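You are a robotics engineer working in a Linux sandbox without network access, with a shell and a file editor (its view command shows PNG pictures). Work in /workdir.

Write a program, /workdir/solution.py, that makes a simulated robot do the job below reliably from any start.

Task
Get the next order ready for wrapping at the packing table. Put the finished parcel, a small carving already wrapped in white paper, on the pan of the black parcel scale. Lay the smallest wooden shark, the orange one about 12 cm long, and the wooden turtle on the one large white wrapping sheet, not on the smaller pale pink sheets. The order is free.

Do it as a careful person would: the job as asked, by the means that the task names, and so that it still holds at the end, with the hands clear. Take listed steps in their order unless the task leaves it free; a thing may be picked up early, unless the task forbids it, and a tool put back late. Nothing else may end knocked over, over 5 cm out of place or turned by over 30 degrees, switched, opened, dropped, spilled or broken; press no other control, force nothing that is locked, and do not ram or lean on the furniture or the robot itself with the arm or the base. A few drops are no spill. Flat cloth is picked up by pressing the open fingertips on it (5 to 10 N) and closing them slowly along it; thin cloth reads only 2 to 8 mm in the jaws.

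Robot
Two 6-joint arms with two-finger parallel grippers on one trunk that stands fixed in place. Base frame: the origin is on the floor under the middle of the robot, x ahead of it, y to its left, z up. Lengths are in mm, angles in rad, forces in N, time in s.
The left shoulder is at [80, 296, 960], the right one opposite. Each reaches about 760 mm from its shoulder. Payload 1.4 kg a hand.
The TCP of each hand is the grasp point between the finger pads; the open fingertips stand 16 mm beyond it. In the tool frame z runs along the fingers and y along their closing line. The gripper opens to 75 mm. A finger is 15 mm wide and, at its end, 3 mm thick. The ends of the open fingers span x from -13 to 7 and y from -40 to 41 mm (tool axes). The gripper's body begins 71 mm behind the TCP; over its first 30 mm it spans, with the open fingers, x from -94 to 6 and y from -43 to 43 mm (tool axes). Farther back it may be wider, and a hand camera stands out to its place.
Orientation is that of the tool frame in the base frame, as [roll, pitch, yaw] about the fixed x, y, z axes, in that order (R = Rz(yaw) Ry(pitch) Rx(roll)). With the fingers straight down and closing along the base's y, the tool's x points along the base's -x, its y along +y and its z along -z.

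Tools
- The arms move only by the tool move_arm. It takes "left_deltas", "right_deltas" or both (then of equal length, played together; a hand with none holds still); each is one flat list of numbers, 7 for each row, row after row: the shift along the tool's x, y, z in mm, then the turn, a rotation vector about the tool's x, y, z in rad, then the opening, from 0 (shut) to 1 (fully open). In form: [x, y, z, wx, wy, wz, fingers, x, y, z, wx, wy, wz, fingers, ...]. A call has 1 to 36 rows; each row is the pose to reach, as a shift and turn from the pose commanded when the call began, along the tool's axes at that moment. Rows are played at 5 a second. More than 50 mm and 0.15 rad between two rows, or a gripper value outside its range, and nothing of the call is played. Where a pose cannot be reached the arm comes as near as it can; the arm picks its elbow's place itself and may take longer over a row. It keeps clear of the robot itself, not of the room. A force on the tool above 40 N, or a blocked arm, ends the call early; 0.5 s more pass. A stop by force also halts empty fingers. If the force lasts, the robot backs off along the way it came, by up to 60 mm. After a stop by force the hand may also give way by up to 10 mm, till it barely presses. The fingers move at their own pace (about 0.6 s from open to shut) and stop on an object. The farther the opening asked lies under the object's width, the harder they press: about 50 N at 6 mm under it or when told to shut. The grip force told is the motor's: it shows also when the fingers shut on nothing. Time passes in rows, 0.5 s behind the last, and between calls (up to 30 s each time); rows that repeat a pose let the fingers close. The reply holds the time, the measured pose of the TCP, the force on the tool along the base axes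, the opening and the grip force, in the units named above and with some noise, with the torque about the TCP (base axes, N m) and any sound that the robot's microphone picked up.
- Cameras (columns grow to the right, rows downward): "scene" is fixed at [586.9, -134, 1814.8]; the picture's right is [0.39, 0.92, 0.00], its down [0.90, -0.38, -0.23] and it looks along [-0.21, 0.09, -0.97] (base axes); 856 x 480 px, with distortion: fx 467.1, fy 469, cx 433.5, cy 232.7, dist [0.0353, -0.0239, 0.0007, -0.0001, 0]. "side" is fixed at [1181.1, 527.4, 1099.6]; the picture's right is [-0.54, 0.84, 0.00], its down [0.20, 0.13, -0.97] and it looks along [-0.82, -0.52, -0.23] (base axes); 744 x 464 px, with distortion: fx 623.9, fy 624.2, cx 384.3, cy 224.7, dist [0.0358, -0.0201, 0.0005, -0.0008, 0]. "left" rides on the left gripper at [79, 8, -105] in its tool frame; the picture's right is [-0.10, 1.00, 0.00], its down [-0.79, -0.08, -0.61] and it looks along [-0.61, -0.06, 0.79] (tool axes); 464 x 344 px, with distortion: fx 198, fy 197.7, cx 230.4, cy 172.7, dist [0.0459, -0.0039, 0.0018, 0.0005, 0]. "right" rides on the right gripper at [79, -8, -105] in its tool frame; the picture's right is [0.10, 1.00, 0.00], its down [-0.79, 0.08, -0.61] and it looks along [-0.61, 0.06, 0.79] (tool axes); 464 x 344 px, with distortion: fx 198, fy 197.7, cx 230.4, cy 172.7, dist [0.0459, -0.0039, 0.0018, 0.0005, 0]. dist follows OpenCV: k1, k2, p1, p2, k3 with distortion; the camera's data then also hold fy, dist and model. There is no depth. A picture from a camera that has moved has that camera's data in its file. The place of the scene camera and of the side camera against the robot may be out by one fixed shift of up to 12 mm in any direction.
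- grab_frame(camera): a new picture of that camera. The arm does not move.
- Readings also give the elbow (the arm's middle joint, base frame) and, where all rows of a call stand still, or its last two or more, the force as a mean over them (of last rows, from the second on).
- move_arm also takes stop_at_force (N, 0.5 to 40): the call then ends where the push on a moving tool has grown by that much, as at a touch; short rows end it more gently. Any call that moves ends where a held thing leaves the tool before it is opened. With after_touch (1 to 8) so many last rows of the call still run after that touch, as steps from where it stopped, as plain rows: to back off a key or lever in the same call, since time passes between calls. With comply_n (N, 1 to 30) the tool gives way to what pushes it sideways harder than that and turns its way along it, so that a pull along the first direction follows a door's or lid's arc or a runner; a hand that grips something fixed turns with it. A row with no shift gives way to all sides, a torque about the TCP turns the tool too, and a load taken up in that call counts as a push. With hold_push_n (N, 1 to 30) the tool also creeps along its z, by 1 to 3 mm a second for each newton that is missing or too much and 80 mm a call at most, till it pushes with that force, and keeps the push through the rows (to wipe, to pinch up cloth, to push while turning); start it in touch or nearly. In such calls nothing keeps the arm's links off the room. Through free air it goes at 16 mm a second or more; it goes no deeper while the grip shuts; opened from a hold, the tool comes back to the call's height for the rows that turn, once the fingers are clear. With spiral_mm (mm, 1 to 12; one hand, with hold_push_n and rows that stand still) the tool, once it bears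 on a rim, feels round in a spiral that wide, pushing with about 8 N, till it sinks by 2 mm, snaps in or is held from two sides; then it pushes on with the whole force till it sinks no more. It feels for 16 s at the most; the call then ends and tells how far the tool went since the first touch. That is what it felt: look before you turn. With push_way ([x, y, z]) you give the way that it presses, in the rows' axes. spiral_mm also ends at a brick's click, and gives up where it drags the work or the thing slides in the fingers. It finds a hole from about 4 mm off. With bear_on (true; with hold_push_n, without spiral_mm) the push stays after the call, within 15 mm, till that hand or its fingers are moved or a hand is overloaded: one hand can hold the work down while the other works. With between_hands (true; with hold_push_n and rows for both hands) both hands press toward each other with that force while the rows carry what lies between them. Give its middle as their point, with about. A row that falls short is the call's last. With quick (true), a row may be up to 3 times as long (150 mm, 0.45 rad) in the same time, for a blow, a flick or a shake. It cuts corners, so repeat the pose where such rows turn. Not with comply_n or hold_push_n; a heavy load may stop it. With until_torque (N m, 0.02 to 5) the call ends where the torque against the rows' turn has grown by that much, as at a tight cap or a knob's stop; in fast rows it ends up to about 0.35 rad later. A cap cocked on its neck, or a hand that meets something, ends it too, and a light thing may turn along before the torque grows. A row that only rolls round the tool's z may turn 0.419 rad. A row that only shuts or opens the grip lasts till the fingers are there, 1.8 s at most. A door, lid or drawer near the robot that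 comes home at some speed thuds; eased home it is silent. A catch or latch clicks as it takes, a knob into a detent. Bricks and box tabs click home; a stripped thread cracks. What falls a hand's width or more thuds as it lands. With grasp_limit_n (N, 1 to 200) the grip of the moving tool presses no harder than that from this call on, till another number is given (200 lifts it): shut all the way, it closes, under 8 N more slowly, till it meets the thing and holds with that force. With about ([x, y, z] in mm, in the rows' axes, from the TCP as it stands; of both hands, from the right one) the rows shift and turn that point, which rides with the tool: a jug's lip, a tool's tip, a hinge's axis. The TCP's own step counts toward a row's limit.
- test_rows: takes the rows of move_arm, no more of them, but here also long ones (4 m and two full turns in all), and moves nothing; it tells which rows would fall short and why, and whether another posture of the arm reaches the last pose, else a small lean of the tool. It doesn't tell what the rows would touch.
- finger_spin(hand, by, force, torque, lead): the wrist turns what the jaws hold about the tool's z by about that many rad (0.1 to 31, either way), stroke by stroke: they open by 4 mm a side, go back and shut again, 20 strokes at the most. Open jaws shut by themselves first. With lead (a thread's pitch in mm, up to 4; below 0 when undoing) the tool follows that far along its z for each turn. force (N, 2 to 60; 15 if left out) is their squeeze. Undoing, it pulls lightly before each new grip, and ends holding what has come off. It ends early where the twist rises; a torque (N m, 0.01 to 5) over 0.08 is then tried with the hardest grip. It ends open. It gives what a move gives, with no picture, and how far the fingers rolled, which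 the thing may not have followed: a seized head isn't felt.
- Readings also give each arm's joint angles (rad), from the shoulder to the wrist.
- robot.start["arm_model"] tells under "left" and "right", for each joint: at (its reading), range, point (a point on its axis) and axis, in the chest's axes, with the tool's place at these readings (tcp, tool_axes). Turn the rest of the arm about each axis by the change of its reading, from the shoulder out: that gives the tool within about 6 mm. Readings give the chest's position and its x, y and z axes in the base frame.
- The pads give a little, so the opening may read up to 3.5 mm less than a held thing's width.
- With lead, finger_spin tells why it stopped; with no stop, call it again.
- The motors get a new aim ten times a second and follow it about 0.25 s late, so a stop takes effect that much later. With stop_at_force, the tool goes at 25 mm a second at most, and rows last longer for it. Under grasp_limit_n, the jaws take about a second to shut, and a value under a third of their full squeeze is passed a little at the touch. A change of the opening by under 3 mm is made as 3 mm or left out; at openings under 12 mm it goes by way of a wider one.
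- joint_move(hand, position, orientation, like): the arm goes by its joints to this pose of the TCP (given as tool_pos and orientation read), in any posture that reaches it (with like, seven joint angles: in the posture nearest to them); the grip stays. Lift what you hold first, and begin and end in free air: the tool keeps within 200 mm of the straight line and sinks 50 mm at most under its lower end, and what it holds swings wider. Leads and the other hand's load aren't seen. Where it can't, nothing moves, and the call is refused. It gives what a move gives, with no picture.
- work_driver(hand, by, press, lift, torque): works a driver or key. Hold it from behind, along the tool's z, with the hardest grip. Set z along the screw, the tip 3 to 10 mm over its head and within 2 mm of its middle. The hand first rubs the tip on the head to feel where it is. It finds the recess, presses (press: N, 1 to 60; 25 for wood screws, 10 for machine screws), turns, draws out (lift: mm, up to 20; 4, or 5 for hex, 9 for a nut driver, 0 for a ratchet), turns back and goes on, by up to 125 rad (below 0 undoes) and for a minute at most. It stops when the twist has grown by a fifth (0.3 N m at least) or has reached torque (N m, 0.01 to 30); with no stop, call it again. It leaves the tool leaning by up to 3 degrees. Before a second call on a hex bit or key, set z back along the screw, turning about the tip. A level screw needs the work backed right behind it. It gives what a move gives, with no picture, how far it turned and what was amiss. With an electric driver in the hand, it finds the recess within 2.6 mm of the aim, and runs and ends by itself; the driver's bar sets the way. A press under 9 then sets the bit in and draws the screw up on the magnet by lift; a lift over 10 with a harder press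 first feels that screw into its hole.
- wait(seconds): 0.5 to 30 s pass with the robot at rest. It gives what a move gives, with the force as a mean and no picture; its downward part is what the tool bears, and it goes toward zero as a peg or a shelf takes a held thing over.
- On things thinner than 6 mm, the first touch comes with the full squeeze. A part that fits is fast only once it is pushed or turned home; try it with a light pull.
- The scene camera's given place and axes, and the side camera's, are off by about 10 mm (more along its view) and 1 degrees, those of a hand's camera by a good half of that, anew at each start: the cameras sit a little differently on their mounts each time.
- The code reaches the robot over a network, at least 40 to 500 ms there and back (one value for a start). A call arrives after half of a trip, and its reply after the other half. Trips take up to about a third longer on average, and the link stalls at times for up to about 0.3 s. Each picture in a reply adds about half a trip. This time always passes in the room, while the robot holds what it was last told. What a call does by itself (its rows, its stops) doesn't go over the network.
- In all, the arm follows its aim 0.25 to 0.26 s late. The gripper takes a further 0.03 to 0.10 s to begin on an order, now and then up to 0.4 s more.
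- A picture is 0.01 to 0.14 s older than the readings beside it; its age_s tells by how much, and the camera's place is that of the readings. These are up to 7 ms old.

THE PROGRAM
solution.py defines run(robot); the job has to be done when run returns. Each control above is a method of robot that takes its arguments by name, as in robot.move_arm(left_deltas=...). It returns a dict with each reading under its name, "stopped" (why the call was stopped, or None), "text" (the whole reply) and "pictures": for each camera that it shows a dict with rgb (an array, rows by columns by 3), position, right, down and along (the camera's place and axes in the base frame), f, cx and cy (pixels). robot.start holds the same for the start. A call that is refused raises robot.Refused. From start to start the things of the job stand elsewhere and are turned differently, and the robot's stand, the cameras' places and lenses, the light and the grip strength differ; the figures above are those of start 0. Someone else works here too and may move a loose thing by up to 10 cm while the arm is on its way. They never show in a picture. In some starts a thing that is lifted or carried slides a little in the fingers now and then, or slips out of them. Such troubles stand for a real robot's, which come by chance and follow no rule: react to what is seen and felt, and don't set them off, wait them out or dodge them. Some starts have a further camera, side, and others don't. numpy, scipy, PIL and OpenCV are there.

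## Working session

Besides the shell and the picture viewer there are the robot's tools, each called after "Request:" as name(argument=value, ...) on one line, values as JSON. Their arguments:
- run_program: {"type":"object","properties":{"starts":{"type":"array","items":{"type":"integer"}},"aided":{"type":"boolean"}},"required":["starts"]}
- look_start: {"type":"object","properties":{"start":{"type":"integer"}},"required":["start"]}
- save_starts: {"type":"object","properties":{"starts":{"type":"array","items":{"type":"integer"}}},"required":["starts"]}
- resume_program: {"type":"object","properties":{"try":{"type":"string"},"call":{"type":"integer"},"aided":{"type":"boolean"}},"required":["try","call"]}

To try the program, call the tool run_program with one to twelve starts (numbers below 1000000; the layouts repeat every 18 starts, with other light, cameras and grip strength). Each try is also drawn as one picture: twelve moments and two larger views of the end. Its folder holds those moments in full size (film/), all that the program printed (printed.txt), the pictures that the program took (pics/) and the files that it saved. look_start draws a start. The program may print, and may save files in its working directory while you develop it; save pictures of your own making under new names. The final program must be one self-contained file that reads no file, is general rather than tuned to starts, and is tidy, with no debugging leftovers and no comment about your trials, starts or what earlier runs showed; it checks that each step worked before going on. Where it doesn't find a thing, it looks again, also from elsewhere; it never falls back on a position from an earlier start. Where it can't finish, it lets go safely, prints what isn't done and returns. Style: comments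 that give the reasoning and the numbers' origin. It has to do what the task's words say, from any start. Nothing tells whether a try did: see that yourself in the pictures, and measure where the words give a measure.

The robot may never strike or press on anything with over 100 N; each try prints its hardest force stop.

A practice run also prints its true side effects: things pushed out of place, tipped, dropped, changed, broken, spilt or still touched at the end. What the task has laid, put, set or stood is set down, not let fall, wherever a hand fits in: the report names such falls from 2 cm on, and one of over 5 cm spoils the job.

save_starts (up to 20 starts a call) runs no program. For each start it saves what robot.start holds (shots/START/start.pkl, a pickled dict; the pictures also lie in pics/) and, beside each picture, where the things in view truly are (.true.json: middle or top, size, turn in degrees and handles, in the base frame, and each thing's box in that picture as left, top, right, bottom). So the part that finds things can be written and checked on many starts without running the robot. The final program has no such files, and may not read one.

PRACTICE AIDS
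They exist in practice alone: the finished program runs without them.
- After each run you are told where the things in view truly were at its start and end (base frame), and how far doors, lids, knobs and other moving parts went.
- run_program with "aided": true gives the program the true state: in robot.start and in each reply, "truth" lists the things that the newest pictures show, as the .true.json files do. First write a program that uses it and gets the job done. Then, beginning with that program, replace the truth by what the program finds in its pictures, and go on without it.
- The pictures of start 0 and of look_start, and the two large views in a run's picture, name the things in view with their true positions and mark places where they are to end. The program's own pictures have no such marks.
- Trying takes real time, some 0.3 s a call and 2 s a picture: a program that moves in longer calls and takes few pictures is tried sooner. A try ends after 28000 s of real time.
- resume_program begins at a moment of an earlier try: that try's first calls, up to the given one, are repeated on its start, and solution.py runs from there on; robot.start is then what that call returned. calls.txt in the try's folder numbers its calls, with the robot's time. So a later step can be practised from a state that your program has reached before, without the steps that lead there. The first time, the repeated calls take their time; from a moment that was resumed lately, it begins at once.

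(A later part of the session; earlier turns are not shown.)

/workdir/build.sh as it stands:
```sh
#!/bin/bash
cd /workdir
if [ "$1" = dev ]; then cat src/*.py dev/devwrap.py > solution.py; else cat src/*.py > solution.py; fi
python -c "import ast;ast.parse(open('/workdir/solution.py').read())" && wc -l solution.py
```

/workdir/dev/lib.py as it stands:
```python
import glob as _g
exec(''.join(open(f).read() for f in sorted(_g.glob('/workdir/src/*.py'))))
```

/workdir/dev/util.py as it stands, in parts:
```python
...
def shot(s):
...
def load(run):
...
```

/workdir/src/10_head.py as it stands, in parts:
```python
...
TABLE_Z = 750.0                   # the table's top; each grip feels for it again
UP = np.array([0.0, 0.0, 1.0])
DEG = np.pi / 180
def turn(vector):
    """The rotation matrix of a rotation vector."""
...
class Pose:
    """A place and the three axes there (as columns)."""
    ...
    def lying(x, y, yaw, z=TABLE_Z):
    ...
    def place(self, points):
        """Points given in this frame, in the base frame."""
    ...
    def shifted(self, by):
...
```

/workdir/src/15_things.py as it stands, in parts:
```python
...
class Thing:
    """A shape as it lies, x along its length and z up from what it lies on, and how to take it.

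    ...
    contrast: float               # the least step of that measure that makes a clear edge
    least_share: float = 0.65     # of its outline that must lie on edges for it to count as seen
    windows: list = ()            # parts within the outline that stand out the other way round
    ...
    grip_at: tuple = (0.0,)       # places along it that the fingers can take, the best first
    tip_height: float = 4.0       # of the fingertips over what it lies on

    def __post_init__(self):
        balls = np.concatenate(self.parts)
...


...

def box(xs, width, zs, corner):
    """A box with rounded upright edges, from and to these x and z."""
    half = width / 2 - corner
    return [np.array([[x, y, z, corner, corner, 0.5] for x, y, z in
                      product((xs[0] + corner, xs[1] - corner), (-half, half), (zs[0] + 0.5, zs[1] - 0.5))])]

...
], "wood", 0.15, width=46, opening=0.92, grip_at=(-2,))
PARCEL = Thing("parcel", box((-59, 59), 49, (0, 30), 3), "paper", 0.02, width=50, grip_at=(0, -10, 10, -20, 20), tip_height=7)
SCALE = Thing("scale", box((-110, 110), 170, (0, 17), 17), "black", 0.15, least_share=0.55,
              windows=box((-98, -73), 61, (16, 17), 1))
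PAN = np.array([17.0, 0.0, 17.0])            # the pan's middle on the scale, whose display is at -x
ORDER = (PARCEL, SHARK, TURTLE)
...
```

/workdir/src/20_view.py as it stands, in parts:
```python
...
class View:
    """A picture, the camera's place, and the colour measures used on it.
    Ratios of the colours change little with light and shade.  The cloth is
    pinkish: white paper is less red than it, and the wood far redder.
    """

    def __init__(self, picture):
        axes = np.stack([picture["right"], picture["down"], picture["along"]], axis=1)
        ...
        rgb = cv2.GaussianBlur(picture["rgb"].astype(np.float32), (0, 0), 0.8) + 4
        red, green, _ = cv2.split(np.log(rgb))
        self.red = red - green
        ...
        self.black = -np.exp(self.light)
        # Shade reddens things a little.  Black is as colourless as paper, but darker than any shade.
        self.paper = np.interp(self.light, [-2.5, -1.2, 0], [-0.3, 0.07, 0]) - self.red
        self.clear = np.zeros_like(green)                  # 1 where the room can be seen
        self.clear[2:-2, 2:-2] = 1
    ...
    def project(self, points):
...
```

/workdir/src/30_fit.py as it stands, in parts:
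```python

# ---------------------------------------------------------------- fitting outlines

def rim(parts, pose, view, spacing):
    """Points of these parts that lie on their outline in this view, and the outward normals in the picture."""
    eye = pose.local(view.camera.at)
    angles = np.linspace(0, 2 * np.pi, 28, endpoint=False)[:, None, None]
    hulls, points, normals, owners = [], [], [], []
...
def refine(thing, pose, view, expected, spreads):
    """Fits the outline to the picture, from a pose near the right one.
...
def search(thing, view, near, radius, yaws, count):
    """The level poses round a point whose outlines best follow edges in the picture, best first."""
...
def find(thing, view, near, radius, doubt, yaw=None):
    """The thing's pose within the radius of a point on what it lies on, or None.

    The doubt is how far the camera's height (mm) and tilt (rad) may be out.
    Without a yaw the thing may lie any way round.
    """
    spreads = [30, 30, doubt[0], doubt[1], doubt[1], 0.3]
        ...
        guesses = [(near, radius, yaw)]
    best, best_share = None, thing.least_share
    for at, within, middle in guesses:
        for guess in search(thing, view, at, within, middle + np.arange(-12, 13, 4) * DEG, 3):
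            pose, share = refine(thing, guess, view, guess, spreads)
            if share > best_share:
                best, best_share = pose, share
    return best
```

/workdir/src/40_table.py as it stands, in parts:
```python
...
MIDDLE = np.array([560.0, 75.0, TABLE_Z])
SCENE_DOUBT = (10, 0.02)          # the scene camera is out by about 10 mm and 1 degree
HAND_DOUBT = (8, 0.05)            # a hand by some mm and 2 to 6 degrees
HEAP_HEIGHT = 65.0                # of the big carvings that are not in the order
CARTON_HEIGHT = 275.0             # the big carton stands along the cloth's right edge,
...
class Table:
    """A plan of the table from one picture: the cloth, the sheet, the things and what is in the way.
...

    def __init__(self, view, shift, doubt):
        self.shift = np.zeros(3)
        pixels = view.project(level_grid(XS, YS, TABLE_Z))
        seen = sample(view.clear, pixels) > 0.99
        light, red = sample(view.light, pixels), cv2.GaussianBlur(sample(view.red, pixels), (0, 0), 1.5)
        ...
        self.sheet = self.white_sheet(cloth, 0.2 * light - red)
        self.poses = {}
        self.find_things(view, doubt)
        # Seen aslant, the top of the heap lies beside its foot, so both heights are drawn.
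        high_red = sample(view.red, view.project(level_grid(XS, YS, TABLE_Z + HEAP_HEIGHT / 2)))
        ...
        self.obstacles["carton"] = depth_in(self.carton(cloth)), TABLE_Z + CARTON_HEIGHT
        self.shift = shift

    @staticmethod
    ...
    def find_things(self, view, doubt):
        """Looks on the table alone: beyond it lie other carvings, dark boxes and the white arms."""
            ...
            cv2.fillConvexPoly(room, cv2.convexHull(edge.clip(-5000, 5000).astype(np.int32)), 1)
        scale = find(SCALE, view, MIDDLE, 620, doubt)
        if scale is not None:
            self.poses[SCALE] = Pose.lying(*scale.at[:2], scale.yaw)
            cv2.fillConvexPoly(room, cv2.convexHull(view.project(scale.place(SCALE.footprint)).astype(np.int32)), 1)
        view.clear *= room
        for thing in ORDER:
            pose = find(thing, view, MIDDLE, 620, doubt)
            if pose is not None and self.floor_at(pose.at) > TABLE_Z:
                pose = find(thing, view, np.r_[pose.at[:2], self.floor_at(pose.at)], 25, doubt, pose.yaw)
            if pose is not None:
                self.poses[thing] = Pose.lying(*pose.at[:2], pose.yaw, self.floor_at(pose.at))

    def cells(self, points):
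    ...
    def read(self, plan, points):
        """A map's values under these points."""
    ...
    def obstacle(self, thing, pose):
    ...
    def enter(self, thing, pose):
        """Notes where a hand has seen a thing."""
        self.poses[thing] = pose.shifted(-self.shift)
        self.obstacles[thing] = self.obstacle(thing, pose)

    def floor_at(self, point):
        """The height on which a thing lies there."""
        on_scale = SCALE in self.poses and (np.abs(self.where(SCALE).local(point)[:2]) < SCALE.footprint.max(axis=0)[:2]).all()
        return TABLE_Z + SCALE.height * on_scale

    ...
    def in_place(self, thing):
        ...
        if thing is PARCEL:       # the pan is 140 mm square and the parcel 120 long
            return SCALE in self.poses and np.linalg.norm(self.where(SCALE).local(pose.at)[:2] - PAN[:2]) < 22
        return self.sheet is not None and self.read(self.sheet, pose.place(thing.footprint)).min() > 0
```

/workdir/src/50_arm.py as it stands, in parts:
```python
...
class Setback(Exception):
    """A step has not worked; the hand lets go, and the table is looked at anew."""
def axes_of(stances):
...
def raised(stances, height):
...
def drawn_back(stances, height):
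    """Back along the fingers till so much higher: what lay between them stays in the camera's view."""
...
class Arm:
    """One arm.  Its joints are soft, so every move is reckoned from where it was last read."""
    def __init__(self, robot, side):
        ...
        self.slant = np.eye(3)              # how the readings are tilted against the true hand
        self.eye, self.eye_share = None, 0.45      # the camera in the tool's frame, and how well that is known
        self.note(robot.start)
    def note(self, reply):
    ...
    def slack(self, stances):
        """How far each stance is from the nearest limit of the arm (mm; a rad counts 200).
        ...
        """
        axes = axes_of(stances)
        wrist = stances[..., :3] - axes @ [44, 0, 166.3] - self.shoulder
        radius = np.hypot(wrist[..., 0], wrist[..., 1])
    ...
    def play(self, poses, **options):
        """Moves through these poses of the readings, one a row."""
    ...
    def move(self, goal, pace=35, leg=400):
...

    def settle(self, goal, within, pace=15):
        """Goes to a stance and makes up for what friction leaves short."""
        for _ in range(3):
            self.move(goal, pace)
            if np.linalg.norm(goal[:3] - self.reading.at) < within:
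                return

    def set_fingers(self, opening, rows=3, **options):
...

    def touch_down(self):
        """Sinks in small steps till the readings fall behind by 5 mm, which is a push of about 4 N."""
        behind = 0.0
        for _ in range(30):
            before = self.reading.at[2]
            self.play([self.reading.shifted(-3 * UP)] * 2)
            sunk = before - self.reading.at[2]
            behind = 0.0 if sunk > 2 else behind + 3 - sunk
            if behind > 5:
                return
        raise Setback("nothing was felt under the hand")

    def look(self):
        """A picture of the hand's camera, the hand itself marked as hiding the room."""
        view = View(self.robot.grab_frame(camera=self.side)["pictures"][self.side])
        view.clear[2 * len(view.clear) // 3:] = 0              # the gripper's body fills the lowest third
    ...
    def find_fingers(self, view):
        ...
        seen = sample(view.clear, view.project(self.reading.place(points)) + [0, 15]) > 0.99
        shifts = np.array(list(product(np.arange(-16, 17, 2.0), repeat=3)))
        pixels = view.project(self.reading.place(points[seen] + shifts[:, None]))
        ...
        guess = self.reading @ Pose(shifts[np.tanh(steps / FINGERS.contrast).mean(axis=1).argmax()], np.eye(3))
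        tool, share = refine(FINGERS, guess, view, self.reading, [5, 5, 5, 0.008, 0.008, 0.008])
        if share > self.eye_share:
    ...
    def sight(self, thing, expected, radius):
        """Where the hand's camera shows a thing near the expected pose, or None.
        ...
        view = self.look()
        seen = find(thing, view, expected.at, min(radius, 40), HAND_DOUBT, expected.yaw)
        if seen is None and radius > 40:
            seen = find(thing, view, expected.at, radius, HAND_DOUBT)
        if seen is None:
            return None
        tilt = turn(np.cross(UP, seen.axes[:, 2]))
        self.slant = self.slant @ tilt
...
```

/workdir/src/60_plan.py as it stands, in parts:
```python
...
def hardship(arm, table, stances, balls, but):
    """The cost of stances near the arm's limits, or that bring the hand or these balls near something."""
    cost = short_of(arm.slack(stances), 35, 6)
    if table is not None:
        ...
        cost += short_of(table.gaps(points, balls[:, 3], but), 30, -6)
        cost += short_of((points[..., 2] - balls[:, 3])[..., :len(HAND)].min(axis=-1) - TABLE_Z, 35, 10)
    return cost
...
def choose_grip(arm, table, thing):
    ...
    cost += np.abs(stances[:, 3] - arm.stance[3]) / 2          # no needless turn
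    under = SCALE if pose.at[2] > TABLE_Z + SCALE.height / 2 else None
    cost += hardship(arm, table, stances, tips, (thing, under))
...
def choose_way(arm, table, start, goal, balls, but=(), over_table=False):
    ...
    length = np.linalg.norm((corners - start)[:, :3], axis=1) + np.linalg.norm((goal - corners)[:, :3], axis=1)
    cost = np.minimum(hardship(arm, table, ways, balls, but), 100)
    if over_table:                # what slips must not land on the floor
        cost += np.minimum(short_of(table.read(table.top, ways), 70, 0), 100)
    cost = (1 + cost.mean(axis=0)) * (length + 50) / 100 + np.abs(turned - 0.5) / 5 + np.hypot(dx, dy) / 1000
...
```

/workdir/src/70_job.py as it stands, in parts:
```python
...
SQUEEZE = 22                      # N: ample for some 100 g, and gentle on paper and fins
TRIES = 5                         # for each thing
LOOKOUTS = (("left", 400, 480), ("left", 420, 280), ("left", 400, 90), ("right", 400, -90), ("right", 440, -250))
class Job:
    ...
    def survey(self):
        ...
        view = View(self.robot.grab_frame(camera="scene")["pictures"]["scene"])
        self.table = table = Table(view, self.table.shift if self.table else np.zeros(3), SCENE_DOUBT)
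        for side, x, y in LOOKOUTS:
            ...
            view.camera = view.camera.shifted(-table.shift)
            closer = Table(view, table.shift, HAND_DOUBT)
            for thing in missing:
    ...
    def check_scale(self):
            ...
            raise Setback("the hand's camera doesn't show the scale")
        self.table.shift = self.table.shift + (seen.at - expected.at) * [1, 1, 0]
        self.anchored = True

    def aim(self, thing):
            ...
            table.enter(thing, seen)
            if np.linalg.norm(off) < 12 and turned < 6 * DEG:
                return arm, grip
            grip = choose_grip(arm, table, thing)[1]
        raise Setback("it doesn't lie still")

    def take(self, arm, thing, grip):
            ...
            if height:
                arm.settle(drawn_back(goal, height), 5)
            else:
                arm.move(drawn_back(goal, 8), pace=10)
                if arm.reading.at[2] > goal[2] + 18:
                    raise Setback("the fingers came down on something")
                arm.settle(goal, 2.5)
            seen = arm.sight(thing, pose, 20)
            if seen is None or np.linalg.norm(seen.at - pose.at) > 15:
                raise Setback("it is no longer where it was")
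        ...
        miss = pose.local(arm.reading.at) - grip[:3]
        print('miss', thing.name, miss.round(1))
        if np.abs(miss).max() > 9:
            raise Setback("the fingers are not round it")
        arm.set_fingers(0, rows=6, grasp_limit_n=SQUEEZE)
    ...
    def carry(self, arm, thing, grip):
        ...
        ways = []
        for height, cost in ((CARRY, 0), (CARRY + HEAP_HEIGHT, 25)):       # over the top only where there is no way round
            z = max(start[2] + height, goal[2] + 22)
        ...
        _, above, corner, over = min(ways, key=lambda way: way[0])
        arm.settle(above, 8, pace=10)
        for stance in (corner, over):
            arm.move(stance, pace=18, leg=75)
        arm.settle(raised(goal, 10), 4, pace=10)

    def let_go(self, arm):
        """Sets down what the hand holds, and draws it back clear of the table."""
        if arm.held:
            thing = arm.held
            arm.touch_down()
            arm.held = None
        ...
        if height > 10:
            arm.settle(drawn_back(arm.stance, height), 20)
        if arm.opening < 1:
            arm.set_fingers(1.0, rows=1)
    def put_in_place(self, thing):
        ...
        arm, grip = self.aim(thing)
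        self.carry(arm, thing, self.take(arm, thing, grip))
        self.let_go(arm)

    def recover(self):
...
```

View /workdir/dev/a.png

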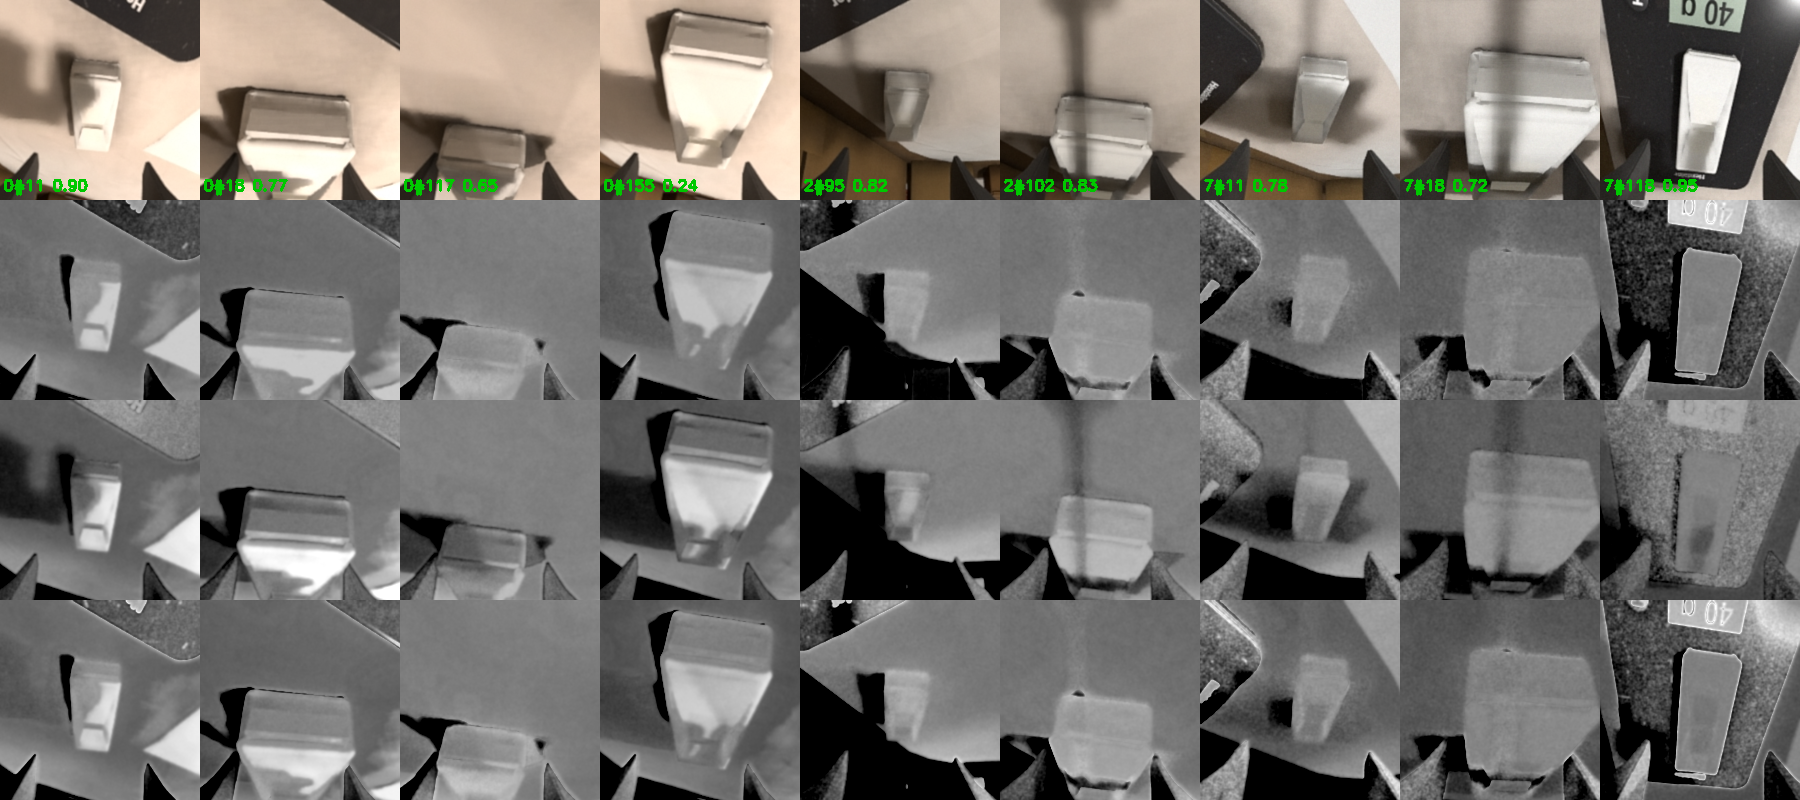

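```bash
cd /workdir; cat > dev/t20.py <<'E'
"""parcel measures on scene and hand pictures"""
import sys;sys.path.insert(0,'/workdir/dev')
from util import *
import lib
from lib import *
from multiprocessing import Pool
PN='carving wrapped in paper'
REC=[];r0=lib.refine
def rec(th,p,v,*a):
    o=r0(th,p,v,*a);REC.append((th,*o));return o
lib.refine=rec
VAR={'bump.1':([-2.5,-1.2,0],[-.3,.1,0],.5,.03),'bump.05':([-2.5,-1.2,0],[-.3,.05,0],.5,.03),'flat':([-2.5,-1.3,0],[-.3,0,0],.5,.03),'bump.1c.04':([-2.5,-1.2,0],[-.3,.1,0],.5,.04)}
def setm(v,pic,var):
    a,b,y,c=VAR[var];r,g,bl=cv2.split(np.log(cv2.GaussianBlur(pic['rgb'].astype(np.float32),(0,0),.8)+4))
    v.paper=np.interp(v.light,a,b)-(r-g)-y*(g-bl);PARCEL.contrast=c
def scene(s):
    d,T=shot(s);pic=d['pictures']['scene'];v=View(pic);lib.ORDER=();Table(v,np.zeros(3),SCENE_DOUBT);out=[]
    for var in VAR:
        setm(v,pic,var);REC.clear();find(PARCEL,v,MIDDLE,620,SCENE_DOUBT);tr=np.array(T[PN]['centre'][:2])
        R=[(s_,np.linalg.norm(p.at[:2]-tr),*p.at[:2]) for a,p,s_ in REC]
        out.append((max([r[0] for r in R if r[1]<65],default=0),*max([r for r in R if r[1]>=65],default=(0,0,0,0))))
    return out
def hand(run):
    L=load(run);N=pickle.load(open(f'/workdir/runs/{run}/notes.pkl','rb'));res=[]
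    for x in N:
        if x[1]!='sight' or x[3]!='parcel' or x[5] is None:continue
        f=max([y for y in N if y[0]==x[0] and y[1]=='refine' and y[2]=='parcel'],key=lambda y:y[4])
        t=[t for t in L[x[0]][2]['truth'] if t['name']==PN][0]
        if np.linalg.norm(x[5][1][:2]-t['centre'][:2])>30: continue
        import types
        r=L[x[0]][2];a=Arm(types.SimpleNamespace(start=L[0][2],grab_frame=lambda camera:r),'right');a.note(r);v=a.look();v.camera=Pose(*f[5][1:]);o=[]
        for var in VAR:
            setm(v,r['pictures']['right'],var);REC.clear();e=Pose(*x[4][1:]);find(PARCEL,v,e.at,30,HAND_DOUBT,e.yaw);o.append(max(q[2] for q in REC))
        res.append(o)
    return res
if __name__=='__main__':
    with Pool(2) as p: S=np.array(p.map(scene,range(58)));H=np.concatenate(p.map(hand,['007_start0','007_start2','007_start7','007_start9']))
    for k,var in enumerate(VAR):
        a=S[:,k];print(var,'true low',np.sort(a[:,0])[:8],'false',[(int(i),round(float(a[i,1]),2),a[i,3:].round().tolist()) for i in np.argsort(-a[:,1])[:5]],'\n   hand',np.sort(H[:,k])[:8],H[:,k].mean())
E
time python dev/t20.py
```

```text
bump.1 true low [0. 0. 0. 0. 0. 0. 0. 0.] false [(42, 0.88, [361.0, 515.0]), (45, 0.88, [285.0, 103.0]), (28, 0.87, [312.0, 532.0]), (31, 0.87, [346.0, 493.0]), (19, 0.86, [302.0, 496.0])] 
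   hand [0.63 0.63 0.71 0.74 0.75 0.76 0.77 0.78] 0.8269233620990091
bump.05 true low [0.81 0.82 0.82 0.83 0.85 0.85 0.85 0.86] false [(42, 0.88, [361.0, 515.0]), (12, 0.88, [319.0, 389.0]), (28, 0.88, [312.0, 530.0]), (19, 0.87, [302.0, 495.0]), (31, 0.86, [346.0, 493.0])] 
   hand [0.45 0.56 0.64 0.64 0.69 0.72 0.75 0.75] 0.8138299088650455
flat true low [0.87 0.88 0.88 0.89 0.91 0.91 0.92 0.92] false [(19, 0.87, [302.0, 495.0]), (32, 0.86, [329.0, 365.0]), (42, 0.86, [361.0, 515.0]), (12, 0.86, [319.0, 389.0]), (27, 0.86, [377.0, 532.0])] 
   hand [0.42 0.5  0.56 0.64 0.64 0.66 0.67 0.67] 0.7879909906820496
bump.1c.04 true low [0. 0. 0. 0. 0. 0. 0. 0.] false [(45, 0.84, [285.0, 103.0]), (28, 0.83, [312.0, 532.0]), (26, 0.82, [366.0, 512.0]), (27, 0.82, [377.0, 533.0]), (20, 0.82, [335.0, 421.0])] 
   hand [0.53 0.56 0.62 0.63 0.66 0.66 0.68 0.68] 0.754828420349016
real	3m3.036s
user	5m22.449s
sys	0m5.342s
```

```bash
cd /workdir; cp -r src src_v1; python - <<'E'
import re
def sub(f,a,b,n=1):
    s=open(f).read(); assert s.count(a)>=1,(f,a); open(f,'w').write(s.replace(a,b))
f='src/15_things.py'
sub(f,'''    least_share: float = 0.65     # of''','''    least_share: float = 0.7      # of''')
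sub(f,'''    tip_height: float = 4.0       # of the fingertips over what it lies on
''','''    tip_height: float = 4.0       # of the fingertips over what it lies on
    leeway: tuple = (3.5, 4, 2.5)      # how far the grip may be out along it, across it and in height
''')
sub(f,'''def box(xs, width, zs, corner):
    """A box with rounded upright edges, from and to these x and z."""
    half = width / 2 - corner
    return [np.array([[x, y, z, corner, corner, 0.5] for x, y, z in''','''def box(xs, width, zs, corner, slope=0.0):
    """A box with rounded upright edges, from and to these x and z, rising along x by the slope."""
    half = width / 2 - corner
    return [np.array([[x, y, z + slope * x, corner, corner, 0.5] for x, y, z in''')
sub(f,'''PARCEL = Thing("parcel", box((-59, 59), 49, (0, 30), 3), "paper", 0.02, width=50, grip_at=(0, -10, 10, -20, 20), tip_height=7)
SCALE = Thing("scale", box((-110, 110), 170, (0, 17), 17), "black", 0.15, least_share=0.55,
              windows=box((-98, -73), 61, (16, 17), 1))
''','''PARCEL = Thing("parcel", box((-59, 59), 49, (0, 30), 3), "paper", 0.03, width=50,
               grip_at=(0, -10, 10, -20, 20, -30, 30), tip_height=8, leeway=(10, 5, 4))
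SCALE = Thing("scale", box((-110, 110), 170, (0, 16.5), 17, slope=0.03), "black", 0.15, least_share=0.55,
              windows=box((-98, -73), 61, (15.5, 16.5), 1, slope=0.03))
''')
f='src/20_view.py'
sub(f,'def __init__(self, picture):','def __init__(self, picture, shaded=False):')
sub(f,'red, green, _ = ','red, green, blue = ')
sub(f,'''        # Shade reddens things a little.  Black is as colourless as paper, but darker than any shade.
        self.paper = np.interp(self.light, [-2.5, -1.2, 0], [-0.3, 0.07, 0]) - self.red
''','''        # A hand's shade reddens what it looks at.  Black is as colourless as paper, but darker than any shade.
        self.paper = np.interp(self.light, [-2.5, -1.25, 0], [-0.3, 0.1 * shaded, 0]) - self.red - 0.5 * (green - blue)
''')
sub(f,'''pinkish: white paper is less red than it, and the wood far redder.''','''pinkish: white paper is less red and less yellow than it, the wood far redder.''')
f='src/30_fit.py'
sub(f,'''    """The thing's pose within the radius of a point on what it lies on, or None.

    The doubt is how far the camera's height (mm) and tilt (rad) may be out.
    Without a yaw the thing may lie any way round.
    """''','''    """The poses that the thing may have within the radius of a point on what it lies on, the best first.

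    The doubt is how far the camera's height (mm) and tilt (rad) may be out.
    Without a yaw the thing may lie any way round.  With one, there is less to
    mistake for it, and less of its outline is asked for.
    """''')
sub(f,'''    best, best_share = None, thing.least_share
    for at, within, middle in guesses:
        for guess in search(thing, view, at, within, middle + np.arange(-12, 13, 4) * DEG, 3):
            pose, share = refine(thing, guess, view, guess, spreads)
            if share > best_share:
                best, best_share = pose, share
    return best
''','''    fits = [refine(thing, guess, view, guess, spreads) for at, within, middle in guesses
            for guess in search(thing, view, at, within, middle + np.arange(-12, 13, 4) * DEG, 3)]
    least = thing.least_share - (0.15 if radius <= NEAR else 0)
    return [pose for pose, share in sorted(fits, key=lambda fit: -fit[1]) if share > least]
''')
sub(f,'''    Without a yaw the thing may lie any way round.  With one, there is less to
    mistake for it, and less of its outline is asked for.
''','''    Without a yaw the thing may lie any way round.
''')
sub(f,'''fitting outlines

''','''fitting outlines

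NEAR = 25.0       # so near to where a thing has just been seen, little else can be mistaken for it


''')
f='src/40_table.py'
sub(f,'''HAND_DOUBT = (8, 0.05)            # a hand by some mm and 2 to 6 degrees
''','''HAND_DOUBT = (12, 0.05)           # a hand by up to a centimetre and 2 to 6 degrees,
TRACK_DOUBT = (6, 0.02)           # but by less against its last look
''')
sub(f,'''    def __init__(self, view, shift, doubt):
''','''    def __init__(self, view, doubt, earlier=None):
''')
sub(f,'''        self.poses = {}
        self.find_things(view, doubt)
''','''        # A parcel can hide too much of the scale's outline; then the last look at the scale holds.
        self.poses = {SCALE: earlier.poses[SCALE]} if earlier and SCALE in earlier.poses else {}
        self.find_things(view, doubt)
''')
sub(f,'''        self.shift = shift
''','''        if earlier:
            self.shift = earlier.shift
''')
sub(f,'''        scale = find(SCALE, view, MIDDLE, 620, doubt)
        if scale is not None:
            self.poses[SCALE] = Pose.lying(*scale.at[:2], scale.yaw)
            cv2.fillConvexPoly(room, cv2.convexHull(view.project(scale.place(SCALE.footprint)).astype(np.int32)), 1)
        view.clear *= room
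        for thing in ORDER:
            pose = find(thing, view, MIDDLE, 620, doubt)
            if pose is not None and self.floor_at(pose.at) > TABLE_Z:
                pose = find(thing, view, np.r_[pose.at[:2], self.floor_at(pose.at)], 25, doubt, pose.yaw)
            if pose is not None:
                self.poses[thing] = Pose.lying(*pose.at[:2], pose.yaw, self.floor_at(pose.at))
''','''        for scale in [pose for pose in find(SCALE, view, MIDDLE, 620, doubt) if self.bears(pose)][:1]:
            self.poses[SCALE] = Pose.lying(*scale.at[:2], scale.yaw)
        if SCALE in self.poses:
            corners = view.project(self.poses[SCALE].place(SCALE.footprint))
            cv2.fillConvexPoly(room, cv2.convexHull(corners.clip(-5000, 5000).astype(np.int32)), 1)
        view.clear *= room
        for thing in ORDER:
            poses = [pose for pose in find(thing, view, MIDDLE, 620, doubt) if self.bears(pose)]
            if poses and self.floor_at(poses[0].at) > TABLE_Z:
                poses = find(thing, view, np.r_[poses[0].at[:2], self.floor_at(poses[0].at)], NEAR, doubt, poses[0].yaw)
            if poses:
                self.poses[thing] = Pose.lying(*poses[0].at[:2], poses[0].yaw, self.floor_at(poses[0].at))

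    def bears(self, pose):
        """Whether a thing could lie there."""
        return self.read(self.top, pose.at[None])[0] > -15 or self.floor_at(pose.at) > TABLE_Z
''')
sub(f,'return TABLE_Z + SCALE.height * on_scale','return TABLE_Z + PAN[2] * on_scale')
sub(f,'''PAN[:2]) < 22''','''PAN[:2]) < 30''')
f='src/50_arm.py'
sub(f,'''self.eye, self.eye_share = None, 0.45 ''','''self.eye, self.eye_share = None, 0.35 ''')
sub(f,'''        axes = axes_of(stances)
        wrist =''','''        axes = self.slant @ axes_of(stances)
        wrist =''')
sub(f,'''    def settle(self, goal, within, pace=15):
        """Goes to a stance and makes up for what friction leaves short."""
        for _ in range(3):
            self.move(goal, pace)
            if np.linalg.norm(goal[:3] - self.reading.at) < within:
                return
''','''    def trim(self, goal, within):
        """Makes up for what friction leaves short: ahead of the hand, across it and in height.

        What is near enough is left alone, for a joint that turns back sticks
        at first, and the others then carry the hand off sideways.
        """
        level = turn(goal[3] * UP)
        for _ in range(4):
            short = (goal[:3] - self.reading.at) @ level
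            short[np.abs(short) <= within] = 0
            if not short.any():
                return
            steps = np.linspace(0, level @ short, int(np.linalg.norm(short) / 10) + 2)
            self.play([self.reading.shifted(step) for step in (*steps[1:], steps[-1])])

    def settle(self, goal, within, pace=15):
        self.move(goal, pace)
        self.trim(goal, within)
''')
sub(f,'''    def touch_down(self):
        """Sinks in small steps till the readings fall behind by 5 mm, which is a push of about 4 N."""
        behind = 0.0
        for _ in range(30):
            before = self.reading.at[2]
            self.play([self.reading.shifted(-3 * UP)] * 2)
            sunk = before - self.reading.at[2]
            behind = 0.0 if sunk > 2 else behind + 3 - sunk
            if behind > 5:
                return
''','''    def touch_down(self, expected):
        """Sinks in small steps till the readings fall behind, and takes that push off again.

        5 mm behind is a push of about 4 N.  Well above the expected height, friction
        is the likelier cause, which holds the arm back by up to 12 mm.
        """
        behind = 0.0
        for _ in range(45):
            before = self.reading.at[2]
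            self.play([self.reading.shifted(-3 * UP)] * 2)
            sunk = before - self.reading.at[2]
            behind = 0.0 if sunk > 2 else behind + 3 - sunk
            if behind > (5 if self.reading.at[2] < expected + 6 else 14):
                self.play([self.reading.shifted(behind * UP)] * 2)
                return
''')
sub(f,'''["pictures"][self.side])''','''["pictures"][self.side], shaded=True)''')
sub(f,'np.arange(-16, 17, 2.0)','np.arange(-20, 21, 2.0)')
sub(f,'[5, 5, 5, 0.008, 0.008, 0.008]','[10, 10, 10, 0.008, 0.008, 0.008]')
sub(f,'''        seen = find(thing, view, expected.at, min(radius, 40), HAND_DOUBT, expected.yaw)
        if seen is None and radius > 40:
            seen = find(thing, view, expected.at, radius, HAND_DOUBT)
        if seen is None:
            return None
''','''        if radius <= NEAR:
            poses = find(thing, view, expected.at, radius, TRACK_DOUBT, expected.yaw)
        else:
            poses = (find(thing, view, expected.at, 45, HAND_DOUBT, expected.yaw)
                     or find(thing, view, expected.at, radius, HAND_DOUBT))
        if not poses:
            return None
        seen = poses[0]
''')
f='src/60_plan.py'
sub(f,'short_of(arm.slack(stances), 35, 6)','short_of(arm.slack(stances), 50, 6)')
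sub(f,'under = SCALE if pose.at[2] > TABLE_Z + SCALE.height / 2 else None','under = SCALE if table.floor_at(pose.at) > TABLE_Z else None')
sub(f,'''    cost = np.minimum(hardship(arm, table, ways, balls, but), 100)
''','''    cost = hardship(arm, table, ways, balls, but)
''')
sub(f,'cost += np.minimum(short_of(table.read(table.top, ways), 70, 0), 100)','cost += short_of(table.read(table.top, ways), 70, -15)')
f='src/70_job.py'
sub(f,'TRIES = 5 ','TRIES = 6 ')
sub(f,'Table(view, self.table.shift if self.table else np.zeros(3), SCENE_DOUBT)','Table(view, SCENE_DOUBT, self.table)')
sub(f,'Table(view, table.shift, HAND_DOUBT)','Table(view, HAND_DOUBT, table)')
sub(f,'''        self.table.shift = self.table.shift + (seen.at - expected.at) * [1, 1, 0]
''','''        self.table.shift = self.table.shift + (seen.at - expected.at) * [1, 1, 0]
        self.table.enter(SCALE, seen)
''')
sub(f,'''            grip = choose_grip(arm, table, thing)[1]
''','''            grip = choose_grip(arm, table, thing)[1]
''')
sub(f,'''            if np.linalg.norm(off) < 12 and turned < 6 * DEG:
''','''            if number > 0 and np.linalg.norm(off) < 12 and turned < 6 * DEG:
''')
sub(f,'''                arm.settle(drawn_back(goal, height), 5)
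            else:
                arm.move(drawn_back(goal, 8), pace=10)
                if arm.reading.at[2] > goal[2] + 18:
                    raise Setback("the fingers came down on something")
                arm.settle(goal, 2.5)
            seen = arm.sight(thing, pose, 20)
''','''                arm.settle(drawn_back(goal, height), np.add(thing.leeway, 2))
            else:
                arm.move(raised(goal, 6), pace=10)
                if arm.reading.at[2] > goal[2] + 20:
                    raise Setback("the fingers came down on something")
                arm.trim(goal, thing.leeway)
            seen = arm.sight(thing, pose, NEAR)
''')
sub(f,'''        print('miss', thing.name, miss.round(1))
        if np.abs(miss).max() > 9:
''','''        if (np.abs(miss) > np.add(thing.leeway, 5)).any():
''')
sub(f,'''for height, cost in ((CARRY, 0), (CARRY + HEAP_HEIGHT, 25)): ''','''for height, cost in ((CARRY, 0), (CARRY + HEAP_HEIGHT, 300)):''')
sub(f,'''        arm.settle(above, 8, pace=10)
''','''        arm.settle(above, (20, 20, 6), pace=10)
''')
sub(f,'''        arm.settle(raised(goal, 10), 4, pace=10)

    def let_go(self, arm):
''','''        arm.trim(over, (5, 5, 8))
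        arm.move(raised(goal, 10), pace=10)
        return goal[2]

    def let_go(self, arm, expected=TABLE_Z + 25):
''')
sub(f,'arm.touch_down()','arm.touch_down(expected)')
sub(f,'''            arm.settle(drawn_back(arm.stance, height), 20)
''','''            arm.move(raised(arm.stance, height), pace=15, leg=60)       # straight up, or the tips drag the sheet
''')
sub(f,'''        self.carry(arm, thing, self.take(arm, thing, grip))
        self.let_go(arm)
''','''        grip = self.take(arm, thing, grip)
        self.let_go(arm, self.carry(arm, thing, grip))
''')
E
grep -n "SCALE.height" src/*; ./build.sh dev
```

```text
1071 solution.py
```

```bash
cd /workdir; python - <<'E'
def sub(f,a,b,n=1):
    s=open(f).read(); assert s.count(a)>=1,(f,a); open(f,'w').write(s.replace(a,b))
f='src/40_table.py'
sub(f,'''        self.shift = np.zeros(3)
''','''        self.shift = np.zeros(3)
        self.level = TABLE_Z          # the table's height by the readings of the hand that has last looked
''')
sub(f,'''        self.obstacles[thing] = self.obstacle(thing, pose)

''','''        self.obstacles[thing] = self.obstacle(thing, pose)
        if thing is not SCALE:
            self.level = TABLE_Z + pose.at[2] - self.floor_at(pose.at)

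''')
sub('src/60_plan.py','.min(axis=-1) - TABLE_Z, 35, 10)','.min(axis=-1) - table.level, 35, 10)')
E
./build.sh dev; cat > dev/res.py <<'E'
"""res.py prefix : a line for each run"""
import sys;sys.path.insert(0,'/workdir/dev')
from util import *
import re,os
for d in sorted(glob.glob(f'/workdir/runs/{sys.argv[1]}*'),key=lambda d:(d.split('_start')[0],int(d.split('start')[-1]))):
    P=open(d+'/printed.txt').read().strip().split('\n')
    print(os.path.basename(d),len(open(d+'/calls.txt').readlines()),'calls |',' | '.join(p[:70] for p in P))
E
```

```text
1074 solution.py
```

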